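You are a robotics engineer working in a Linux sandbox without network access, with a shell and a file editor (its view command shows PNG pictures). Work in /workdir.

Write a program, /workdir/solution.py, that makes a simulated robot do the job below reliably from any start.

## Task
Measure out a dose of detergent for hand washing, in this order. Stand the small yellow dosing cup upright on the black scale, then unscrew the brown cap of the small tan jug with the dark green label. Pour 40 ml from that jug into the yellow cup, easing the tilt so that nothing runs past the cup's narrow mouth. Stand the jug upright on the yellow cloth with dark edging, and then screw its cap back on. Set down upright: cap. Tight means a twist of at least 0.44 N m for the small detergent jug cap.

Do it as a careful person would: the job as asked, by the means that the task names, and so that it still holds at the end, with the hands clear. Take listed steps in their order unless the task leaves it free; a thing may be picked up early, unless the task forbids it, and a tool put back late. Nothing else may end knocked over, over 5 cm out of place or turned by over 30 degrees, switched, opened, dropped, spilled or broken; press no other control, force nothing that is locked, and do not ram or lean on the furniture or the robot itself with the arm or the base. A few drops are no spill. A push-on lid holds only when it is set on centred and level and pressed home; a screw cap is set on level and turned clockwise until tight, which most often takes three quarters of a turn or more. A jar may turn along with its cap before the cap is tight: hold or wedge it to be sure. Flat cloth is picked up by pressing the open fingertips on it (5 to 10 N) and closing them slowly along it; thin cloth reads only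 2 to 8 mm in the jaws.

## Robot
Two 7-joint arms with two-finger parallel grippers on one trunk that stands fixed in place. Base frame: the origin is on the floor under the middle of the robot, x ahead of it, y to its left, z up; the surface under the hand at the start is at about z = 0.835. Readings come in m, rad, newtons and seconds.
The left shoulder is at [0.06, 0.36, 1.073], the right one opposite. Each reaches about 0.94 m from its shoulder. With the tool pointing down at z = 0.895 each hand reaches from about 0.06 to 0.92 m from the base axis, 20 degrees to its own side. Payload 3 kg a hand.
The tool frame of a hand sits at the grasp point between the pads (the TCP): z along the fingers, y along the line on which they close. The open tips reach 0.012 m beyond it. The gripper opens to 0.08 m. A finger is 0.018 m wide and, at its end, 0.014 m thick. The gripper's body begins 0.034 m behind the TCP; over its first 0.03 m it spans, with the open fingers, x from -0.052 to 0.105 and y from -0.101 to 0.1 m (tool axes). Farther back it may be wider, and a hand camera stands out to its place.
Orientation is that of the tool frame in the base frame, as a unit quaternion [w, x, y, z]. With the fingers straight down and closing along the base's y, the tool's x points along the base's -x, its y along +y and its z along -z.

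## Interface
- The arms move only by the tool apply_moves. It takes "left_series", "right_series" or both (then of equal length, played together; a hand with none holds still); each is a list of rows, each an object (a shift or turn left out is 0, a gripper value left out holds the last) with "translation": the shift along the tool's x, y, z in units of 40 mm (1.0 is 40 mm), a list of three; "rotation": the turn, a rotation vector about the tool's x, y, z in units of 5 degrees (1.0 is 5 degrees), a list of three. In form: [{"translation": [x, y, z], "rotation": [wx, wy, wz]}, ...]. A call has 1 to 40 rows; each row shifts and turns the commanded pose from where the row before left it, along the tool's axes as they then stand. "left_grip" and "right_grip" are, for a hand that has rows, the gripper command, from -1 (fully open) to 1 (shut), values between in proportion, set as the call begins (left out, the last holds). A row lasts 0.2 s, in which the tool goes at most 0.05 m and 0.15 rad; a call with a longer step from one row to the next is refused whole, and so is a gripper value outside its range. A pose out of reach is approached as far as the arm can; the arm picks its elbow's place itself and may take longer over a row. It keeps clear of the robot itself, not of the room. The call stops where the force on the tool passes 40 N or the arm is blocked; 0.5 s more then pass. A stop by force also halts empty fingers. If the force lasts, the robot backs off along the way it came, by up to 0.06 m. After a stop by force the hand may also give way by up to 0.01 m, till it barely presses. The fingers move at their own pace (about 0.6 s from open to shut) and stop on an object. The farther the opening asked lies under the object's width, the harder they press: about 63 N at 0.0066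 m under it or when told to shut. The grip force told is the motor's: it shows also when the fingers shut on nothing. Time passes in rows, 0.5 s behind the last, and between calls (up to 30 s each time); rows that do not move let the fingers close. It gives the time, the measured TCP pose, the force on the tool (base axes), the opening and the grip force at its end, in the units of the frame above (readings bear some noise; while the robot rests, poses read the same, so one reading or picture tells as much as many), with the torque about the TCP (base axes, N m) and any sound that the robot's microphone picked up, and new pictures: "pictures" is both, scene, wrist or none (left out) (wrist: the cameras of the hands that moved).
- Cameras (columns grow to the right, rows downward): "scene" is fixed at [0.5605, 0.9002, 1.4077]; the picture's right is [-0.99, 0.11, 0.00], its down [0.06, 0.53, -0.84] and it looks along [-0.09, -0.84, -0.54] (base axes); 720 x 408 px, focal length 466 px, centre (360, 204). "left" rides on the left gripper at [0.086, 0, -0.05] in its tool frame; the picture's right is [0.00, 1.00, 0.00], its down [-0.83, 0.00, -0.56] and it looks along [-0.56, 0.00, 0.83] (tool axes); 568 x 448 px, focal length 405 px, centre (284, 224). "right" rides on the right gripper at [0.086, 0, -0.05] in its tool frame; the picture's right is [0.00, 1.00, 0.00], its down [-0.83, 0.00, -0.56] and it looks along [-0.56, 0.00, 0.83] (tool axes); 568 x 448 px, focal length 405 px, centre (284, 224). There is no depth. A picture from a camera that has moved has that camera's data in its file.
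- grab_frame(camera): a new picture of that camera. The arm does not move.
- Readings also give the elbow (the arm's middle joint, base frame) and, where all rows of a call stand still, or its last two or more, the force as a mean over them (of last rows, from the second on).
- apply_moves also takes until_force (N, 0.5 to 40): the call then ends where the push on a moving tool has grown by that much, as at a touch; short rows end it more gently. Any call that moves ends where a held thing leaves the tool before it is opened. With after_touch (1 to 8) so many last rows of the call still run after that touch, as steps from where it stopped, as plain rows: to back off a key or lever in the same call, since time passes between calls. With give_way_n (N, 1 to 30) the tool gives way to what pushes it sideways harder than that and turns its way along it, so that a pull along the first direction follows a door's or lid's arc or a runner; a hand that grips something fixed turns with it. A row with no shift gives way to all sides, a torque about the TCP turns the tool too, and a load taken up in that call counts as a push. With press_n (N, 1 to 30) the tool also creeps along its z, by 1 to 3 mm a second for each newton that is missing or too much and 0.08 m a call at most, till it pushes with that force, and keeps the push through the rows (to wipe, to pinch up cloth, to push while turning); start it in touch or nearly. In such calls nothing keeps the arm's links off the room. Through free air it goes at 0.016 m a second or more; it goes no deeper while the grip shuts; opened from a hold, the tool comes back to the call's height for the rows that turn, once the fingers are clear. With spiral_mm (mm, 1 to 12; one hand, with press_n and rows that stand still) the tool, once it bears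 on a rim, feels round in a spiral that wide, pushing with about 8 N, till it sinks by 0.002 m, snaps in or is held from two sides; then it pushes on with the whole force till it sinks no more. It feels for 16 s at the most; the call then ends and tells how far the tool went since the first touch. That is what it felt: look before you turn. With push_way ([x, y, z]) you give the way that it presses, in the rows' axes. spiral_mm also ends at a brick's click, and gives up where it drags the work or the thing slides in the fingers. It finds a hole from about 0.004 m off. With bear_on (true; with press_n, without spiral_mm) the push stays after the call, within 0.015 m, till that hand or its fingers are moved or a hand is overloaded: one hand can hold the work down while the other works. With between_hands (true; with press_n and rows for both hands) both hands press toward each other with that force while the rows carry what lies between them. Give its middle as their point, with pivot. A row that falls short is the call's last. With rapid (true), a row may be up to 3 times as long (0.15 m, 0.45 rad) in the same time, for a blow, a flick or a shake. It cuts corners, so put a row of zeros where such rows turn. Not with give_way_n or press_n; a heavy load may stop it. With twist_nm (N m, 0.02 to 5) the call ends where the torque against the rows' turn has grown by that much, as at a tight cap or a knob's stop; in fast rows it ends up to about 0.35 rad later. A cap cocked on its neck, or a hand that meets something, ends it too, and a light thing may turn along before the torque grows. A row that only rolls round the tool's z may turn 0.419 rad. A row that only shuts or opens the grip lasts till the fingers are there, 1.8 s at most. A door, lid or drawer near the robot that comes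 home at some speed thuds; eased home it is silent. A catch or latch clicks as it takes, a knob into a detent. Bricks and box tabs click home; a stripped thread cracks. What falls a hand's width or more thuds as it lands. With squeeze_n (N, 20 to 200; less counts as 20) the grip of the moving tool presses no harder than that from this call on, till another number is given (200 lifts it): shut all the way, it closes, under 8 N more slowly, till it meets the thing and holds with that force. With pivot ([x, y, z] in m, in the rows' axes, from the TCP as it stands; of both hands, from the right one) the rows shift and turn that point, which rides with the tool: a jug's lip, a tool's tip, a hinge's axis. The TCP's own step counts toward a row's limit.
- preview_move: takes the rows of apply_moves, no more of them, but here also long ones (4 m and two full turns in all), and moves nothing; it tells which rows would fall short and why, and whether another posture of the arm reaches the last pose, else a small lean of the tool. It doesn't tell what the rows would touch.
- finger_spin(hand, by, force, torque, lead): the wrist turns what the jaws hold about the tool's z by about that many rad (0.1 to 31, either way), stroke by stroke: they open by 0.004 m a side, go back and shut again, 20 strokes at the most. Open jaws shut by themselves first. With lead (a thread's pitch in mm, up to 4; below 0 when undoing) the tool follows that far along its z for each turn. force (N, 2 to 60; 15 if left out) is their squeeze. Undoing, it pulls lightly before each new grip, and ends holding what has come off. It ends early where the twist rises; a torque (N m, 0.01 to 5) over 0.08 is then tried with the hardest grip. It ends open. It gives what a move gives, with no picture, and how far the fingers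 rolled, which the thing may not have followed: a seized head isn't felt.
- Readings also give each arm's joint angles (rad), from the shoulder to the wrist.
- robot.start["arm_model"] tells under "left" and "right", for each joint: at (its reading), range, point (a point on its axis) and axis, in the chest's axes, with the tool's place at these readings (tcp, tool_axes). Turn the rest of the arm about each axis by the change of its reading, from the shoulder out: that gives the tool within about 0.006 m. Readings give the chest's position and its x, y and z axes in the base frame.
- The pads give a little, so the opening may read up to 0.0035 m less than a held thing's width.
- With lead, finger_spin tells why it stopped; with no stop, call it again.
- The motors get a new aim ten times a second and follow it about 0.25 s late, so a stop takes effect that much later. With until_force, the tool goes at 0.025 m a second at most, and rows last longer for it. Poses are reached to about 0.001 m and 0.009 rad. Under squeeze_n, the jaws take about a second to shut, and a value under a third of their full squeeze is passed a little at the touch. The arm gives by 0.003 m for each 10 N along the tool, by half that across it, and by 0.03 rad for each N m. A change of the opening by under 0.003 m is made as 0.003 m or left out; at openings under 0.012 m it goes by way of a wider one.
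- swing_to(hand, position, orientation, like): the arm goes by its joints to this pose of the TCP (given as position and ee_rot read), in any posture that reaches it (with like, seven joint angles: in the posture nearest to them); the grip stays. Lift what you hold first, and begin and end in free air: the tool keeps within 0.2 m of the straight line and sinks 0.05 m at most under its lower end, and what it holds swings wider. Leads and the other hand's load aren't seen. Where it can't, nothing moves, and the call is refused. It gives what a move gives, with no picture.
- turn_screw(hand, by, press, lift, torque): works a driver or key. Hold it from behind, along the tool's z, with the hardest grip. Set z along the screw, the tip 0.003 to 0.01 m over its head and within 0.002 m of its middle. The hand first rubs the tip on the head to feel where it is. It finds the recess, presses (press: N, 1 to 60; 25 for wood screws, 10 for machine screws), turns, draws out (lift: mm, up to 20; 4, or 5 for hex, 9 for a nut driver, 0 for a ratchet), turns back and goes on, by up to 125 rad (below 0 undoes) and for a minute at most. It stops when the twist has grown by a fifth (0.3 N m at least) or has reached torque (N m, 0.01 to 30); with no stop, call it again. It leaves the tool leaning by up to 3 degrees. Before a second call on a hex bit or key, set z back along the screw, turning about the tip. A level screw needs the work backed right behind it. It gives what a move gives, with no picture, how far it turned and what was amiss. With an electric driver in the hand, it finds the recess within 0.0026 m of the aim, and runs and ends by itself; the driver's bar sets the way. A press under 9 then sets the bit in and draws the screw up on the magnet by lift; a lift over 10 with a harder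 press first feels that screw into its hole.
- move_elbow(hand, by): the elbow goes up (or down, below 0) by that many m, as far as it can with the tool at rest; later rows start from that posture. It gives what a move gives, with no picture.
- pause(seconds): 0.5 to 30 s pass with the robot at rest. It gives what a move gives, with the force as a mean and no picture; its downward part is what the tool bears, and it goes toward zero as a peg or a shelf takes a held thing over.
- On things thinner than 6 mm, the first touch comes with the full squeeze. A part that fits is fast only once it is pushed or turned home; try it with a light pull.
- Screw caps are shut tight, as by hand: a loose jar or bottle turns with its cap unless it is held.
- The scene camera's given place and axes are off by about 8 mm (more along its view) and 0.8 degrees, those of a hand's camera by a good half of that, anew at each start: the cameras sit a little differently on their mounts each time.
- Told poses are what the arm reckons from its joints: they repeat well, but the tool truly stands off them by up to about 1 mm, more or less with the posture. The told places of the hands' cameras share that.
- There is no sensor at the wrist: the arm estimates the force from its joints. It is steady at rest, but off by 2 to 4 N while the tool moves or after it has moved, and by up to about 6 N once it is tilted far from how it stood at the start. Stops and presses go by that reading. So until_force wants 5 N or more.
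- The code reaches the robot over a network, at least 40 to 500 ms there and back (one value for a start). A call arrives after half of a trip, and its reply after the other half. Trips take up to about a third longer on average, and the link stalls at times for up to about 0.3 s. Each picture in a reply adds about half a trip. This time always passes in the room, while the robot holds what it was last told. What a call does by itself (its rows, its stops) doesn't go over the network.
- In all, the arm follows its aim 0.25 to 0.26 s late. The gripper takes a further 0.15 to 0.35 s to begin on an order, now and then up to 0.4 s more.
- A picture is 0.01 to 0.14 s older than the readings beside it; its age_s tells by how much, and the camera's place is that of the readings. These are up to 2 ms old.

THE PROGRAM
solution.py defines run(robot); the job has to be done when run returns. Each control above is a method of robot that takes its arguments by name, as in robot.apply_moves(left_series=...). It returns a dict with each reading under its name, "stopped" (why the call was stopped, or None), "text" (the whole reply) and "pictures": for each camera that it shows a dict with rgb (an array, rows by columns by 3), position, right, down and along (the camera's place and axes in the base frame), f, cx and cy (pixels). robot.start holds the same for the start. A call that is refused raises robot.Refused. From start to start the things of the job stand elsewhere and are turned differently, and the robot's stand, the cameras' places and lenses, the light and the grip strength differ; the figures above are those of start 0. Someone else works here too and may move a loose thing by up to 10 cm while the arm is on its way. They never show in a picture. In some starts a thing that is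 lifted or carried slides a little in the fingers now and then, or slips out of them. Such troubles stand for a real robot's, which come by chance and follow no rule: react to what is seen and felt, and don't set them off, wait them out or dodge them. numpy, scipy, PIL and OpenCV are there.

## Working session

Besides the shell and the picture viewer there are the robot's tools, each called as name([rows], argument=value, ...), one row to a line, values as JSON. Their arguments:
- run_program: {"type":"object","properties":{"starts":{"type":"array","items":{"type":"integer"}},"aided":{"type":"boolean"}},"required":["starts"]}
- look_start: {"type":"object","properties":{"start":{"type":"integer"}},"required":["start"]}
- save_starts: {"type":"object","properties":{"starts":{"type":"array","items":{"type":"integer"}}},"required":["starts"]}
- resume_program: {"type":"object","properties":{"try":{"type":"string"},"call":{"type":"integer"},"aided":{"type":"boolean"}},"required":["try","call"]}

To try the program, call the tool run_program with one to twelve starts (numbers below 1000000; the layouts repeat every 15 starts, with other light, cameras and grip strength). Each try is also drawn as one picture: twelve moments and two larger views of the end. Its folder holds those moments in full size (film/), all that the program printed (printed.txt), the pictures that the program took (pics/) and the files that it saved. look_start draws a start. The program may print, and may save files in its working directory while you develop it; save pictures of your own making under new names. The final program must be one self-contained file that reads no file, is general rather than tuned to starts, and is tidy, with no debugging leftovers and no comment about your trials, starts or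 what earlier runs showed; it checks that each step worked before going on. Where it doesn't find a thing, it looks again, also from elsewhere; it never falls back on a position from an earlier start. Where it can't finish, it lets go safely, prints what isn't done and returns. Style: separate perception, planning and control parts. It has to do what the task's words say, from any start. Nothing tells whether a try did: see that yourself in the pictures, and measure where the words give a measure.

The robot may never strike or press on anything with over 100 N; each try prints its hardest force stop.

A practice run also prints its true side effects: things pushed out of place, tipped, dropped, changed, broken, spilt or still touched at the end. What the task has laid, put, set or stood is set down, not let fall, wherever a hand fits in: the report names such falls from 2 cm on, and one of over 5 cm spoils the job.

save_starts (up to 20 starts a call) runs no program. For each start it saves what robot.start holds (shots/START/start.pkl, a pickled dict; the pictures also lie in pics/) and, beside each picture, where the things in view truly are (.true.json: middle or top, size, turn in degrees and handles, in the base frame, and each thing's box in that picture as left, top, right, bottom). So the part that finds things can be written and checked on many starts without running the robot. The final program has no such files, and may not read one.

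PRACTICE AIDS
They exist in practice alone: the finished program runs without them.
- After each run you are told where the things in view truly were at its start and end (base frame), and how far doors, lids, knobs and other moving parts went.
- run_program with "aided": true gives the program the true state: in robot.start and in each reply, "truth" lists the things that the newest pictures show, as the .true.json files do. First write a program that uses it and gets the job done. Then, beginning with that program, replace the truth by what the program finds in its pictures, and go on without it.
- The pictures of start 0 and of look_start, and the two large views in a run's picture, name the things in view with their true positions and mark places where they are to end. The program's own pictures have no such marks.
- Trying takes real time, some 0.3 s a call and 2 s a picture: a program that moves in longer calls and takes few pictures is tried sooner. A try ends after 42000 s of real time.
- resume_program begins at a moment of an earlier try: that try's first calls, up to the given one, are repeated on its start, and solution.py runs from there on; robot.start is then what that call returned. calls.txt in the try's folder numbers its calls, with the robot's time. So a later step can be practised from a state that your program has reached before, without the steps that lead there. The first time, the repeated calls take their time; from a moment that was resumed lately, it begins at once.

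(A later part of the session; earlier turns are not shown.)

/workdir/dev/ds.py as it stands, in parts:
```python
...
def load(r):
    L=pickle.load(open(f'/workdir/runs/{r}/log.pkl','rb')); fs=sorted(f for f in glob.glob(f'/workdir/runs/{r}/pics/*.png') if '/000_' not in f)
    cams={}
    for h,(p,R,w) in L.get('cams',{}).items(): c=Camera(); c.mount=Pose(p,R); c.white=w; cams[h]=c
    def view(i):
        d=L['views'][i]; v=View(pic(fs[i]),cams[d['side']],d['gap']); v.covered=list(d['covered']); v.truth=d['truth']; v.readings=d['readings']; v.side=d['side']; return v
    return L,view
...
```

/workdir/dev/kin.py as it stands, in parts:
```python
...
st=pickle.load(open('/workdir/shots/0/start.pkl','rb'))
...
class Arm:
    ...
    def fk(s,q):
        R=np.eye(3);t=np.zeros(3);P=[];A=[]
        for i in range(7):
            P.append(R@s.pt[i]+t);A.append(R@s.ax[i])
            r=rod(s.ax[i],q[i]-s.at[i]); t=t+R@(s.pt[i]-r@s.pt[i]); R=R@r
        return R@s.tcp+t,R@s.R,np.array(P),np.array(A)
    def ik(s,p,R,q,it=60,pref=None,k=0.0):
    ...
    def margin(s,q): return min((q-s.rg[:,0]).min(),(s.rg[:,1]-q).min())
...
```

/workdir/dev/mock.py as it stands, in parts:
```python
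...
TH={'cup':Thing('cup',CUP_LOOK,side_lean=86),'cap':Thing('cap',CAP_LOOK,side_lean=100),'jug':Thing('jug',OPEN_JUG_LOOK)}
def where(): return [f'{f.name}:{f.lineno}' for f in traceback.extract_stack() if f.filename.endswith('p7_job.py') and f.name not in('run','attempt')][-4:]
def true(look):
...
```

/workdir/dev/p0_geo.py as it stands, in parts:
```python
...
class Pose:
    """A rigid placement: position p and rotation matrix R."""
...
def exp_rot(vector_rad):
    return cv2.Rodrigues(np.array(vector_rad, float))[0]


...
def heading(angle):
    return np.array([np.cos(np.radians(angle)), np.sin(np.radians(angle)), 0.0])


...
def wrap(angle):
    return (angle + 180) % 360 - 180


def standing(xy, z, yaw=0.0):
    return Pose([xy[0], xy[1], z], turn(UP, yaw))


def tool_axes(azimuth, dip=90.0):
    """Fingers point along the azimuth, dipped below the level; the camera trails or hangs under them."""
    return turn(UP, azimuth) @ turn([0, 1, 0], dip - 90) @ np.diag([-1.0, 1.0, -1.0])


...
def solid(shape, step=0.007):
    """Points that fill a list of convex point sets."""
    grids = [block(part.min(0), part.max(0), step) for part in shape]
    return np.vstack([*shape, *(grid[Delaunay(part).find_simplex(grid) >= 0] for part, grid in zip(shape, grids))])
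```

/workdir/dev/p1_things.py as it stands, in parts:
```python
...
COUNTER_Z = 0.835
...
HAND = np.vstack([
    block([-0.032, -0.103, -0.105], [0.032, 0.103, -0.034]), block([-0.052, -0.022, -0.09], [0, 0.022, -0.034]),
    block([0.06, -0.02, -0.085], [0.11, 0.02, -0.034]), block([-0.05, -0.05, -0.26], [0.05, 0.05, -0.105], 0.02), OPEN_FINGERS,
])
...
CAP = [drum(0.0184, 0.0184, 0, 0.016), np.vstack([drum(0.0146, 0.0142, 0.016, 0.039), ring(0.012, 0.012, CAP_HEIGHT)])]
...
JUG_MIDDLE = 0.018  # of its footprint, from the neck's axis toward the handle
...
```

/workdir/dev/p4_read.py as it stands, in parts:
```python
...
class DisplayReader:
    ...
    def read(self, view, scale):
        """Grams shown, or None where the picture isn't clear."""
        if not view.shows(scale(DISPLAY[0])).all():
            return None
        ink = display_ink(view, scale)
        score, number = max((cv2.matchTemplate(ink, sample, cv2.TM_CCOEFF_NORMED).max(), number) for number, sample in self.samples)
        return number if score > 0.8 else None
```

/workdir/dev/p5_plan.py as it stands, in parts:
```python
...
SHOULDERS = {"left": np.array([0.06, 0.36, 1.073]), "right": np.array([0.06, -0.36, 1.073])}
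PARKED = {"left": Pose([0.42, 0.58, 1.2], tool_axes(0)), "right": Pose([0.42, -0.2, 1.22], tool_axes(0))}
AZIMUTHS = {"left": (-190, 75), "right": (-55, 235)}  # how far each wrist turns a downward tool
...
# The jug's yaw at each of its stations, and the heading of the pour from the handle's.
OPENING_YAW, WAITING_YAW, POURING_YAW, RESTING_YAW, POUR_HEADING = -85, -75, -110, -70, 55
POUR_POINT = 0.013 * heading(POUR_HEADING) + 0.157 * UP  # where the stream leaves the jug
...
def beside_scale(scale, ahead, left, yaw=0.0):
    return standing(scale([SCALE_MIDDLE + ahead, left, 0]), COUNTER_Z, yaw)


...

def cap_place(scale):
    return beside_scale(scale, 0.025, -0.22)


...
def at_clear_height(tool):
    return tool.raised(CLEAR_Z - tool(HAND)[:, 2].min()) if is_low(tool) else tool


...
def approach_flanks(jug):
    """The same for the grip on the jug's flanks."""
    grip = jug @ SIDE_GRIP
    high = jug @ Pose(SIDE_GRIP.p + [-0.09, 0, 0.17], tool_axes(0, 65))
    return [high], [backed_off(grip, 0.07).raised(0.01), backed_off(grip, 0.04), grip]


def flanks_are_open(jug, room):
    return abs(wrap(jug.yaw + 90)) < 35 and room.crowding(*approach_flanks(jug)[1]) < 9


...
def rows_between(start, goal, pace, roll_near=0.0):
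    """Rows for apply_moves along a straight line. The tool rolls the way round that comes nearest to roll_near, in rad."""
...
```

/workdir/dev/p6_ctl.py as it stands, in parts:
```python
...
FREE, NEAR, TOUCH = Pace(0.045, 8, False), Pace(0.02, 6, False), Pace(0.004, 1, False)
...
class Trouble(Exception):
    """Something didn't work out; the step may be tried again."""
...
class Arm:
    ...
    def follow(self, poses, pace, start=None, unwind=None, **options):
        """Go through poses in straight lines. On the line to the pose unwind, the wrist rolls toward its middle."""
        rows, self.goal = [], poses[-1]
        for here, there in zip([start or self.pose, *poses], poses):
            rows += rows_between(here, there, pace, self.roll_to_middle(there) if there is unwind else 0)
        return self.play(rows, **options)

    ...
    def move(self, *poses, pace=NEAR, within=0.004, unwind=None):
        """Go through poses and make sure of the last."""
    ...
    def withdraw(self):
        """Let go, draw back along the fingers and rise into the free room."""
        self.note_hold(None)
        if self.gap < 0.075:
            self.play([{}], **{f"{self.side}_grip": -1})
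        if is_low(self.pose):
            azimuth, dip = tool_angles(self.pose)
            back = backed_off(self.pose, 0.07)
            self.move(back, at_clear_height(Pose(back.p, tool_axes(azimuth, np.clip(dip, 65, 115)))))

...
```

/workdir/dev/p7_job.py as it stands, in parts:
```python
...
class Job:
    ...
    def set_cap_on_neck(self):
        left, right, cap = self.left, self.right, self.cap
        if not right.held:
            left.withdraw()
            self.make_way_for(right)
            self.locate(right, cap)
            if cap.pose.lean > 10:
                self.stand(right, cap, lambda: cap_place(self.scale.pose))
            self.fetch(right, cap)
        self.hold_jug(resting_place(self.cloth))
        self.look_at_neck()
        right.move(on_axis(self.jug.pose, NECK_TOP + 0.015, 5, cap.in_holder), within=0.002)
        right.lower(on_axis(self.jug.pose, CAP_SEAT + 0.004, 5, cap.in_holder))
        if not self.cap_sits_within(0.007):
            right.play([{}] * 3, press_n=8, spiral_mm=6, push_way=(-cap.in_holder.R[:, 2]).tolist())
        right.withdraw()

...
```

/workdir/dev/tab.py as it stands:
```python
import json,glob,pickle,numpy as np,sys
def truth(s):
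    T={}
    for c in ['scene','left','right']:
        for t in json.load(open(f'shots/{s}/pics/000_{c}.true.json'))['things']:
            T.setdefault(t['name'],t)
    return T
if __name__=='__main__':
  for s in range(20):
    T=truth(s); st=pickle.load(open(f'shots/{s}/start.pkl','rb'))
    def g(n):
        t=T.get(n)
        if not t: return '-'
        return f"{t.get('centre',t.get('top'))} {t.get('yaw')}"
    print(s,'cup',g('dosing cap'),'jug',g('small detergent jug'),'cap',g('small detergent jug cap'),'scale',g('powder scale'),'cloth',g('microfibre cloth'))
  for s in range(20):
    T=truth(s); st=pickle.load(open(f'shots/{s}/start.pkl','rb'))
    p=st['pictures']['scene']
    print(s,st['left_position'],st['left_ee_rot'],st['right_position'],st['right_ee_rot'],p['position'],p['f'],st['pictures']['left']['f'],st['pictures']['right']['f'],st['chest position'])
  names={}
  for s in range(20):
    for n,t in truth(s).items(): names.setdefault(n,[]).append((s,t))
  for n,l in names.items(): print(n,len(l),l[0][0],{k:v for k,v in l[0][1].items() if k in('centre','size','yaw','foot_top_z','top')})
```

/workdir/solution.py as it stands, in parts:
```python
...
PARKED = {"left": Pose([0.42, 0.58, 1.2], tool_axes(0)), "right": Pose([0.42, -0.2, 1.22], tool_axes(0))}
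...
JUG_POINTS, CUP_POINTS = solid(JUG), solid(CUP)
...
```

```bash
cd /workdir/dev; python3 - <<'EOF'
p='p5_plan.py'; s=open(p).read()
s=s.replace('"right": Pose([0.42, -0.2, 1.22], tool_axes(0))}','"right": Pose([0.4, -0.3, 1.24], tool_axes(0))}')
s=s.replace('POUR_HEADING = -85, -75, -110, -70, 55','POUR_HEADING = -85, -75, -110, -55, 55')
s=s.replace('''def cap_place(scale):
    return beside_scale(scale, 0.025, -0.22)
''','''def cap_place(cloth):
    """Beside the cloth, and out of the way of the hand that sets the jug on it."""
    return standing(cloth.p + [0.01, 0.13, 0], COUNTER_Z)
''')
s=s.replace("abs(wrap(jug.yaw + 90)) < 35","abs(wrap(jug.yaw + 75)) < 40")
open(p,'w').write(s)
p='p7_job.py'; s=open(p).read()
s=s.replace("cap_place(self.scale.pose)","cap_place(self.cloth)")
open(p,'w').write(s)
p='p6_ctl.py'; s=open(p).read()
s=s.replace('''            self.move(back, at_clear_height(Pose(back.p, tool_axes(azimuth, np.clip(dip, 65, 115)))))''','''            if self.follow([back, at_clear_height(Pose(back.p, tool_axes(azimuth, np.clip(dip, 65, 115))))], NEAR):
                raise Trouble(f"the {self.side} hand met something as it withdrew")''')
open(p,'w').write(s)
EOF
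(python3 mock.py 0 1 2 3 4 5 6 7 > /tmp/m1.txt 2>&1 &  python3 mock.py 8 9 10 11 12 13 14 > /tmp/m2.txt 2>&1; wait); cat /tmp/m1.txt /tmp/m2.txt | cut -c1-230
```

```text
== start 0 ()
   MOCK hands near 0.016 ['check_result:393']
   MOCK hands near 0.007 ['locate:54', 'seek:44', 'search:35', 'make_way_for:31']
The scale shows 41 g more than with the empty cup: 39.0 ml.
The job is done.
   end t 416 calls 174 pics 119 ml 38.9 cap tight margins {'left': 0.3, 'right': 0.43} hands 0.005 jug-cloth [-0.01   0.015  0.009] cup [-0.  0.  0.] 0
== start 1 ()
   MOCK hand hits jug 0.002 ['screw_cap_on:373', 'set_cap_on_neck:289', 'hold_jug:182']
   MOCK short left 0.098 [0.46 0.09 0.96] [-55.  20.] [ 2.2 -1.1 -1.8  2.9 -0.1 -0.6 -1.2] ['screw_cap_on:373', 'set_cap_on_neck:289', 'hold_jug:182']
Trouble: the left hand stopped 59 mm and 15 degrees short. 
Trouble: the left hand stopped 59 mm and 15 degrees short. 
Trouble: the left hand stopped 59 mm and 15 degrees short. 
Trouble: the left hand stopped 59 mm and 15 degrees short. 
Trouble: the left hand stopped 59 mm and 15 degrees short. 
   MOCK hands near 0.011 ['let_go:431', 'set_down:121']
   MOCK hand hits jug 0.004 ['let_go:431', 'set_down:121']
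   MOCK hand hits jug 0.002 ['let_go:431', 'set_down:123']
   MOCK hand hits jug 0.002 ['let_go:431', 'set_down:126']
   MOCK hands near 0.017 ['let_go:431', 'set_down:126']
   MOCK hands near 0.006 ['let_go:435']
The scale shows 41 g more than with the empty cup: 39.0 ml.
Not done: screw the cap back on; check the result.
   end t 456 calls 185 pics 123 ml 38.9 cap off margins {'left': 0.0, 'right': 0.44} hands 0.003 jug-cloth [-0.01   0.015  0.009] cup [0. 0. 0.] 0
== start 2 ()
   MOCK short right 0.021 [0.48 0.19 1.18] [ 25. 108.] [0.9 1.  0.1 0.2 0.1 2.2 0.5] ['stand:133', 'locate:54', 'seek:44', 'search:37']
   MOCK hand in counter ['pour:342', 'take_up_watch:216']
   MOCK short right 0.636 [0.41 0.24 1.06] [85. 62.] [ 1.   1.7  0.1  0.1  0.3  2.7 -0.2] ['pour:342', 'take_up_watch:216']
   MOCK hand hits cap 0.003 ['pour:342', 'take_up_watch:216']
Trouble: the display can't be read
   MOCK hand in counter ['recover:411']
   MOCK short right 0.064 [0.37 0.39 1.16] [75. 92.] [ 1.2  0.9 -0.   0.5  0.   1.7 -0.1] ['pour:335', 'locate:54', 'seek:44', 'search:37']
Trouble: the display can't be read
Trouble: the display can't be read
Trouble: the display can't be read
Trouble: the display can't be read
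   MOCK hand in counter ['let_go:428', 'recover:411']
Not done: pour 40 ml; stand the jug on the cloth; screw the cap back on; check the result.
   end t 385 calls 111 pics 61 ml 0 cap off margins {'left': 0.2, 'right': 0.0} hands 0.024 jug-cloth [-0.071  0.6    0.   ] cup [0. 0. 0.] 0
== start 3 ()
   MOCK short right 0.051 [0.58 0.14 1.18] [ 25. 108.] [0.7 0.9 0.1 0.3 0.  2.1 0.4] ['stand:133', 'locate:54', 'seek:44', 'search:37']
   MOCK hand in counter ['pour:342', 'take_up_watch:216']
   MOCK short right 0.619 [0.51 0.19 1.06] [85. 62.] [ 0.9  1.7  0.1  0.1  0.3  2.7 -0.4] ['pour:342', 'take_up_watch:216']
   MOCK short right 0.028 [0.63 0.17 0.97] [ 30. 102.] [0.7 1.1 0.  0.5 0.  1.7 0.2] ['screw_cap_on:373', 'set_cap_on_neck:288', 'fetch:110', 'close_in:73']
Trouble: the right hand stopped 23 mm and 1 degrees short. 
   MOCK short right 0.044 [0.63 0.16 1.11] [ 30. 101.] [0.7 0.9 0.  0.7 0.  1.8 0.2] ['recover:411']
Trouble: the right hand stopped 23 mm and 1 degrees short. 
Trouble: the right hand stopped 23 mm and 1 degrees short. 
Trouble: the right hand stopped 23 mm and 1 degrees short. 
Trouble: the right hand stopped 23 mm and 1 degrees short. 
   MOCK short right 0.044 [0.63 0.16 1.11] [ 30. 101.] [0.7 0.9 0.  0.7 0.  1.8 0.2] ['let_go:428', 'recover:411']
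   MOCK short right 0.034 [0.6  0.14 1.16] [ 30. 100.] [0.7 0.9 0.  0.4 0.  2.  0.2] ['let_go:434']
   MOCK hand hits jug 0.002 ['let_go:435']
   MOCK hand in counter ['let_go:435']
   MOCK short right 1.001 [ 0.4  -0.3   1.24] [ 0. 90.] [2.9 0.2 1.2 0.1 1.7 1.9 2. ] ['let_go:435']
The scale shows 41 g more than with the empty cup: 39.0 ml.
Not done: screw the cap back on; check the result.
   end t 344 calls 151 pics 105 ml 38.9 cap off margins {'left': 0.49, 'right': 0.0} hands 0.024 jug-cloth [-0.01   0.015  0.009] cup [-0.  0.  0.] 0
== start 4 ()
   MOCK hand hits jug 0.002 ['screw_cap_on:373', 'set_cap_on_neck:289', 'hold_jug:182']
   MOCK short left 0.098 [0.46 0.09 0.96] [-55.  20.] [ 2.2 -1.1 -1.8  2.9 -0.1 -0.6 -1.2] ['screw_cap_on:373', 'set_cap_on_neck:289', 'hold_jug:182']
Trouble: the left hand stopped 59 mm and 15 degrees short. 
Trouble: the left hand stopped 59 mm and 15 degrees short. 
Trouble: the left hand stopped 59 mm and 15 degrees short. 
Trouble: the left hand stopped 59 mm and 15 degrees short. 
Trouble: the left hand stopped 59 mm and 15 degrees short. 
   MOCK hands near 0.011 ['let_go:431', 'set_down:121']
   MOCK hand hits jug 0.004 ['let_go:431', 'set_down:121']
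   MOCK hand hits jug 0.002 ['let_go:431', 'set_down:123']
   MOCK hand hits jug 0.002 ['let_go:431', 'set_down:126']
   MOCK hands near 0.017 ['let_go:431', 'set_down:126']
   MOCK hands near 0.006 ['let_go:435']
The scale shows 41 g more than with the empty cup: 39.0 ml.
Not done: screw the cap back on; check the result.
   end t 451 calls 185 pics 123 ml 38.9 cap off margins {'left': 0.0, 'right': 0.44} hands 0.003 jug-cloth [-0.01   0.015  0.009] cup [-0.  0.  0.] 0
== start 5 ()
   MOCK short right 0.02 [0.53 0.14 1.18] [ 25. 108.] [0.8 0.8 0.1 0.6 0.1 2.  0.4] ['stand:133', 'locate:54', 'seek:44', 'search:37']
   MOCK hands near 0.016 ['check_result:393']
   MOCK hands near 0.008 ['locate:54', 'seek:44', 'search:35', 'make_way_for:31']
The scale shows 41 g more than with the empty cup: 39.0 ml.
The job is done.
   end t 414 calls 176 pics 119 ml 38.9 cap tight margins {'left': 0.37, 'right': 0.21} hands 0.005 jug-cloth [-0.01   0.015  0.009] cup [-0. -0.  0.] 0
== start 6 ()
   MOCK hands near 0.016 ['check_result:393']
   MOCK hands near 0.007 ['locate:54', 'seek:44', 'search:35', 'make_way_for:31']
The scale shows 41 g more than with the empty cup: 39.0 ml.
The job is done.
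   end t 414 calls 174 pics 119 ml 38.9 cap tight margins {'left': 0.3, 'right': 0.43} hands 0.005 jug-cloth [-0.01   0.015  0.009] cup [0. 0. 0.] 0
== start 7 ()
   MOCK short right 0.02 [0.53 0.14 1.18] [ 25. 108.] [0.8 0.8 0.1 0.6 0.1 2.  0.4] ['stand:133', 'locate:54', 'seek:44', 'search:37']
   MOCK hands near 0.016 ['check_result:393']
   MOCK hands near 0.008 ['locate:54', 'seek:44', 'search:35', 'make_way_for:31']
The scale shows 41 g more than with the empty cup: 39.0 ml.
The job is done.
   end t 413 calls 176 pics 119 ml 38.9 cap tight margins {'left': 0.21, 'right': 0.21} hands 0.005 jug-cloth [-0.01   0.015  0.009] cup [0. 0. 0.] 0
== start 8 ()
   MOCK short right 0.051 [0.58 0.14 1.18] [ 25. 108.] [0.7 0.9 0.1 0.3 0.  2.1 0.4] ['stand:133', 'locate:54', 'seek:44', 'search:37']
   MOCK hand in counter ['pour:342', 'take_up_watch:216']
   MOCK short right 0.619 [0.51 0.19 1.06] [85. 62.] [ 0.9  1.7  0.1  0.1  0.3  2.7 -0.4] ['pour:342', 'take_up_watch:216']
   MOCK short right 0.028 [0.63 0.17 0.97] [ 30. 102.] [0.7 1.1 0.  0.5 0.  1.7 0.2] ['screw_cap_on:373', 'set_cap_on_neck:288', 'fetch:110', 'close_in:73']
Trouble: the right hand stopped 23 mm and 1 degrees short. 
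   MOCK short right 0.044 [0.63 0.16 1.11] [ 30. 101.] [0.7 0.9 0.  0.7 0.  1.8 0.2] ['recover:411']
Trouble: the right hand stopped 23 mm and 1 degrees short. 
Trouble: the right hand stopped 23 mm and 1 degrees short. 
Trouble: the right hand stopped 23 mm and 1 degrees short. 
Trouble: the right hand stopped 23 mm and 1 degrees short. 
   MOCK short right 0.044 [0.63 0.16 1.11] [ 30. 101.] [0.7 0.9 0.  0.7 0.  1.8 0.2] ['let_go:428', 'recover:411']
   MOCK short right 0.034 [0.6  0.14 1.16] [ 30. 100.] [0.7 0.9 0.  0.4 0.  2.  0.2] ['let_go:434']
   MOCK hand hits jug 0.002 ['let_go:435']
   MOCK hand in counter ['let_go:435']
   MOCK short right 1.001 [ 0.4  -0.3   1.24] [ 0. 90.] [2.9 0.2 1.2 0.1 1.7 1.9 2. ] ['let_go:435']
The scale shows 41 g more than with the empty cup: 39.0 ml.
Not done: screw the cap back on; check the result.
   end t 349 calls 151 pics 105 ml 38.9 cap off margins {'left': 0.35, 'right': 0.0} hands 0.024 jug-cloth [-0.01   0.015  0.009] cup [-0.  0.  0.] 0
== start 9 ()
   MOCK short right 0.02 [0.53 0.14 1.18] [ 25. 108.] [0.8 0.8 0.1 0.6 0.1 2.  0.4] ['stand:133', 'locate:54', 'seek:44', 'search:37']
   MOCK hands near 0.016 ['check_result:393']
   MOCK hands near 0.008 ['locate:54', 'seek:44', 'search:35', 'make_way_for:31']
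The scale shows 41 g more than with the empty cup: 39.0 ml.
The job is done.
   end t 411 calls 176 pics 119 ml 38.9 cap tight margins {'left': 0.2, 'right': 0.21} hands 0.005 jug-cloth [-0.01   0.015  0.009] cup [0. 0. 0.] 0
== start 10 ()
   MOCK short right 0.049 [0.53 0.19 1.18] [ 25. 108.] [0.8 1.  0.1 0.3 0.  2.1 0.5] ['stand:133', 'locate:54', 'seek:44', 'search:37']
   MOCK hand in counter ['pour:342', 'take_up_watch:216']
   MOCK short right 0.626 [0.46 0.24 1.06] [85. 62.] [ 1.   1.7  0.1  0.1  0.3  2.6 -0.3] ['pour:342', 'take_up_watch:216']
   MOCK short right 0.027 [0.58 0.22 0.97] [ 30. 102.] [0.8 1.1 0.  0.5 0.  1.7 0.3] ['screw_cap_on:373', 'set_cap_on_neck:288', 'fetch:110', 'close_in:73']
Trouble: the right hand stopped 24 mm and 1 degrees short. 
   MOCK short right 0.044 [0.58 0.21 1.11] [ 30. 101.] [0.8 0.9 0.  0.7 0.  1.8 0.3] ['recover:411']
Trouble: the right hand stopped 23 mm and 1 degrees short. 
Trouble: the right hand stopped 23 mm and 1 degrees short. 
Trouble: the right hand stopped 23 mm and 1 degrees short. 
Trouble: the right hand stopped 23 mm and 1 degrees short. 
   MOCK short right 0.044 [0.58 0.21 1.11] [ 30. 101.] [0.8 0.9 0.  0.7 0.  1.8 0.3] ['let_go:428', 'recover:411']
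   MOCK short right 0.033 [0.56 0.19 1.16] [ 30. 100.] [0.8 0.9 0.  0.4 0.  2.  0.3] ['let_go:434']
   MOCK hand hits jug 0.001 ['let_go:435']
   MOCK hand in counter ['let_go:435']
   MOCK short right 1.146 [ 0.4  -0.3   1.24] [ 0. 90.] [2.9 0.3 0.8 0.1 1.  1.9 2.1] ['let_go:435']
The scale shows 41 g more than with the empty cup: 39.0 ml.
Not done: screw the cap back on; check the result.
   end t 342 calls 151 pics 105 ml 38.9 cap off margins {'left': 0.32, 'right': 0.0} hands 0.024 jug-cloth [-0.01   0.015  0.009] cup [0. 0. 0.] 0
== start 11 ()
   MOCK short right 0.02 [0.53 0.14 1.18] [ 25. 108.] [0.8 0.8 0.1 0.6 0.1 2.  0.4] ['stand:133', 'locate:54', 'seek:44', 'search:37']
   MOCK hands near 0.016 ['check_result:393']
   MOCK hands near 0.008 ['locate:54', 'seek:44', 'search:35', 'make_way_for:31']
The scale shows 41 g more than with the empty cup: 39.0 ml.
The job is done.
   end t 414 calls 176 pics 119 ml 38.9 cap tight margins {'left': 0.26, 'right': 0.21} hands 0.005 jug-cloth [-0.01   0.015  0.009] cup [0. 0. 0.] 0
== start 12 ()
   MOCK short right 0.02 [0.53 0.14 1.18] [ 25. 108.] [0.8 0.8 0.1 0.6 0.1 2.  0.4] ['stand:133', 'locate:54', 'seek:44', 'search:37']
   MOCK hands near 0.016 ['check_result:393']
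   MOCK hands near 0.008 ['locate:54', 'seek:44', 'search:35', 'make_way_for:31']
The scale shows 41 g more than with the empty cup: 39.0 ml.
The job is done.
   end t 415 calls 176 pics 119 ml 38.9 cap tight margins {'left': 0.32, 'right': 0.21} hands 0.005 jug-cloth [-0.01   0.015  0.009] cup [0. 0. 0.] 0
== start 13 ()
   MOCK hands near 0.016 ['check_result:393']
   MOCK hands near 0.007 ['locate:54', 'seek:44', 'search:35', 'make_way_for:31']
The scale shows 41 g more than with the empty cup: 39.0 ml.
The job is done.
   end t 414 calls 174 pics 119 ml 38.9 cap tight margins {'left': 0.23, 'right': 0.43} hands 0.005 jug-cloth [-0.01   0.015  0.009] cup [0. 0. 0.] 0
== start 14 ()
   MOCK short right 0.049 [0.53 0.19 1.18] [ 25. 108.] [0.8 1.  0.1 0.3 0.  2.1 0.5] ['stand:133', 'locate:54', 'seek:44', 'search:37']
   MOCK hand in counter ['pour:342', 'take_up_watch:216']
   MOCK short right 0.626 [0.46 0.24 1.06] [85. 62.] [ 1.   1.7  0.1  0.1  0.3  2.6 -0.3] ['pour:342', 'take_up_watch:216']
   MOCK short right 0.027 [0.58 0.22 0.97] [ 30. 102.] [0.8 1.1 0.  0.5 0.  1.7 0.3] ['screw_cap_on:373', 'set_cap_on_neck:288', 'fetch:110', 'close_in:73']
Trouble: the right hand stopped 24 mm and 1 degrees short. 
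   MOCK short right 0.044 [0.58 0.21 1.11] [ 30. 101.] [0.8 0.9 0.  0.7 0.  1.8 0.3] ['recover:411']
Trouble: the right hand stopped 23 mm and 1 degrees short. 
Trouble: the right hand stopped 23 mm and 1 degrees short. 
Trouble: the right hand stopped 23 mm and 1 degrees short. 
Trouble: the right hand stopped 23 mm and 1 degrees short. 
   MOCK short right 0.044 [0.58 0.21 1.11] [ 30. 101.] [0.8 0.9 0.  0.7 0.  1.8 0.3] ['let_go:428', 'recover:411']
   MOCK short right 0.033 [0.56 0.19 1.16] [ 30. 100.] [0.8 0.9 0.  0.4 0.  2.  0.3] ['let_go:434']
   MOCK hand hits jug 0.001 ['let_go:435']
   MOCK hand in counter ['let_go:435']
   MOCK short right 1.146 [ 0.4  -0.3   1.24] [ 0. 90.] [2.9 0.3 0.8 0.1 1.  1.9 2.1] ['let_go:435']
The scale shows 41 g more than with the empty cup: 39.0 ml.
Not done: screw the cap back on; check the result.
   end t 346 calls 151 pics 105 ml 38.9 cap off margins {'left': 0.32, 'right': 0.0} hands 0.024 jug-cloth [-0.01   0.015  0.009] cup [0. 0. 0.] 0
```

```bash
cd /workdir/dev; cat > t3.py <<'EOF'
import kin as K
exec(open('/workdir/dev/ds.py').read())
a=K.Arm('left'); st=pickle.load(open('/workdir/shots/0/start.pkl','rb'))
def path(poses,q):
    P=Pose(*a.fk(q)[:2]); m=9; E=0
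    for G in poses:
        for r in rows_between(P,G,NEAR):
            P=P@Pose(np.array(r['translation'])*.04,exp_rot(np.radians(r['rotation'])*5)); q,e=a.ik(P.p,P.R,q,it=25,pref=np.array([q[0],0.2,0,1.6,0,1.4,-0.785]),k=0.04); m=min(m,a.margin(q)); E=max(E,e)
    return m,E,q
for c in ((.53,.4),(.48,.45),(.48,.5),(.58,.45),(.53,.5)):
    print(c,end=' ')
    for yaw in (-55,-60,-65,-70,-75,-85):
        j=standing(np.array([c[0]+.021,c[1]-.42,0])-JUG_MIDDLE*heading(yaw),COUNTER_Z+.009,yaw)
        h,s=approach_flanks(j); m,E,q=path([PARKED['left']]+h+s,np.array(st['left_joint angles']))
        print(yaw,round(m,2),'X' if E>2e-3 else '',end='; ')
    print(q.round(1))
print(a.rg.T)
for yaw in (-65,-70):
    j=standing(np.array([.021,-.42,0])-JUG_MIDDLE*heading(yaw),COUNTER_Z+.009,yaw)
    pts=np.vstack([t(HAND) for t in approach_flanks(j)[1]]+[j(JUG_POINTS)]); T=cKDTree(pts)
    print('yaw',yaw,np.arange(0,.071,.01))
    for y in np.arange(-.25,-.32,-.01):
        print(round(y,2),[int(1000*T.query(solid(CAP)+[x,y,COUNTER_Z])[0].min()) for x in np.arange(0,.071,.01)])
EOF
python3 t3.py
```

```text
(0.53, 0.4) -55 0.3 ; -60 0.45 ; -65 0.5 ; -70 0.54 ; -75 0.58 ; -85 0.69 ; [ 0.3  0.3  0.1  2.2  1.8  1.  -2.5]
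(0.48, 0.45) -55 0.0 X; -60 0.0 X; -65 0.29 ; -70 0.34 ; -75 0.38 ; -85 0.5 ; [ 0.3  0.1  0.   2.4  1.7  1.1 -2.6]
(0.48, 0.5) -55 0.0 X; -60 0.0 X; -65 0.24 ; -70 0.3 ; -75 0.35 ; -85 0.48 ; [ 0.2  0.1  0.   2.5  1.6  1.1 -2.6]
(0.58, 0.45) -55 0.49 ; -60 0.55 ; -65 0.59 ; -70 0.63 ; -75 0.69 ; -85 0.8 ; [ 0.1  0.4  0.2  2.1  1.6  1.  -2.5]
(0.53, 0.5) -55 0.32 ; -60 0.36 ; -65 0.4 ; -70 0.45 ; -75 0.51 ; -85 0.64 ; [ 0.1  0.2  0.1  2.3  1.6  1.1 -2.5]
[[-2.86234 -1.72788 -2.86234  0.10472 -2.86234 -0.57596 -3.64774]
 [ 2.86234  1.72788  2.86234  3.03687  2.86234  3.12414  2.07694]]
yaw -65 [0.   0.01 0.02 0.03 0.04 0.05 0.06 0.07]
-0.25 [19, 27, 36, 45, 53, 62, 64, 64]
-0.26 [14, 23, 32, 41, 48, 57, 61, 60]
-0.27 [11, 20, 28, 35, 44, 52, 58, 57]
-0.28 [8, 16, 23, 30, 39, 47, 55, 53]
-0.29 [2, 11, 17, 26, 34, 43, 52, 52]
-0.3 [2, 5, 12, 21, 30, 39, 49, 51]
-0.31 [3, 5, 8, 18, 27, 37, 46, 51]
-0.32 [3, 2, 8, 17, 27, 32, 38, 44]
yaw -70 [0.   0.01 0.02 0.03 0.04 0.05 0.06 0.07]
-0.25 [5, 14, 23, 32, 41, 50, 59, 66]
-0.26 [1, 10, 19, 29, 38, 46, 55, 63]
-0.27 [1, 8, 16, 25, 33, 42, 51, 59]
-0.28 [1, 6, 13, 21, 29, 38, 47, 56]
-0.29 [2, 2, 9, 17, 25, 34, 43, 52]
-0.3 [2, 1, 5, 12, 21, 30, 39, 49]
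-0.31 [0, 1, 4, 9, 18, 28, 38, 48]
-0.32 [2, 3, 2, 9, 18, 28, 35, 42]
```

```bash
cd /workdir; cat > dev/t4.py <<'EOF'
import pickle,glob
for f in sorted(glob.glob('/workdir/runs/*/log.pkl')):
    L=pickle.load(open(f,'rb')); C=L.get('calls',[]) if isinstance(L,dict) else []
    for i,(n,name,a,r) in enumerate(C):
        if 'left the tool' in str(r.get('stopped')):
            print(f[14:26],n,a,r['stopped'])
            for m,nm,aa,rr in C[i-1:i+3]:
                if 't' in rr: print('    ',m,nm,rr['t'],'gaps',rr['left_finger_gap'],rr['right_finger_gap'],'force',rr['left_gripper_force'],rr['right_gripper_force'],'z',rr['left_position'][2],rr['right_position'][2])
EOF
python3 dev/t4.py | cut -c1-200
```

```text
013_start0/l 64 {'right_series': 18} stopped in row 16 (right hand): the held thing left the tool; the commanded pose is now the measured one
     63 apply_moves 129.3 gaps 0.0609 0.0294 force 62.5 62.6 z 1.0261 1.1012
     64 apply_moves 133.0 gaps 0.0609 0.0 force 63.2 46.1 z 1.0263 0.9191
013_start2/l 28 {'left_series': 13} stopped in row 9 (left hand): the held thing left the tool; the commanded pose is now the measured one
     27 apply_moves 38.6 gaps 0.0528 0.08 force 18.1 0.0 z 0.8787 1.2201
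     28 apply_moves 41.4 gaps 0.041 0.08 force 0.0 0.1 z 0.9131 1.2201
014_start1/l 60 {'right_series': 40} stopped in row 1 (right hand): the held thing left the tool; the commanded pose is now the measured one
     59 apply_moves 110.2 gaps 0.061 0.0289 force 63.9 0.1 z 0.9381 1.0666
     60 apply_moves 110.7 gaps 0.061 0.0 force 64.0 48.3 z 0.9382 1.0666
014_start11/ 41 {'left_series': 16} stopped in row 9 (left hand): the held thing left the tool; the commanded pose is now the measured one
     40 apply_moves 53.3 gaps 0.0296 0.0799 force 67.7 0.1 z 1.0302 1.2185
     41 apply_moves 55.5 gaps 0.0 0.0799 force 50.0 0.1 z 1.065 1.2183
```

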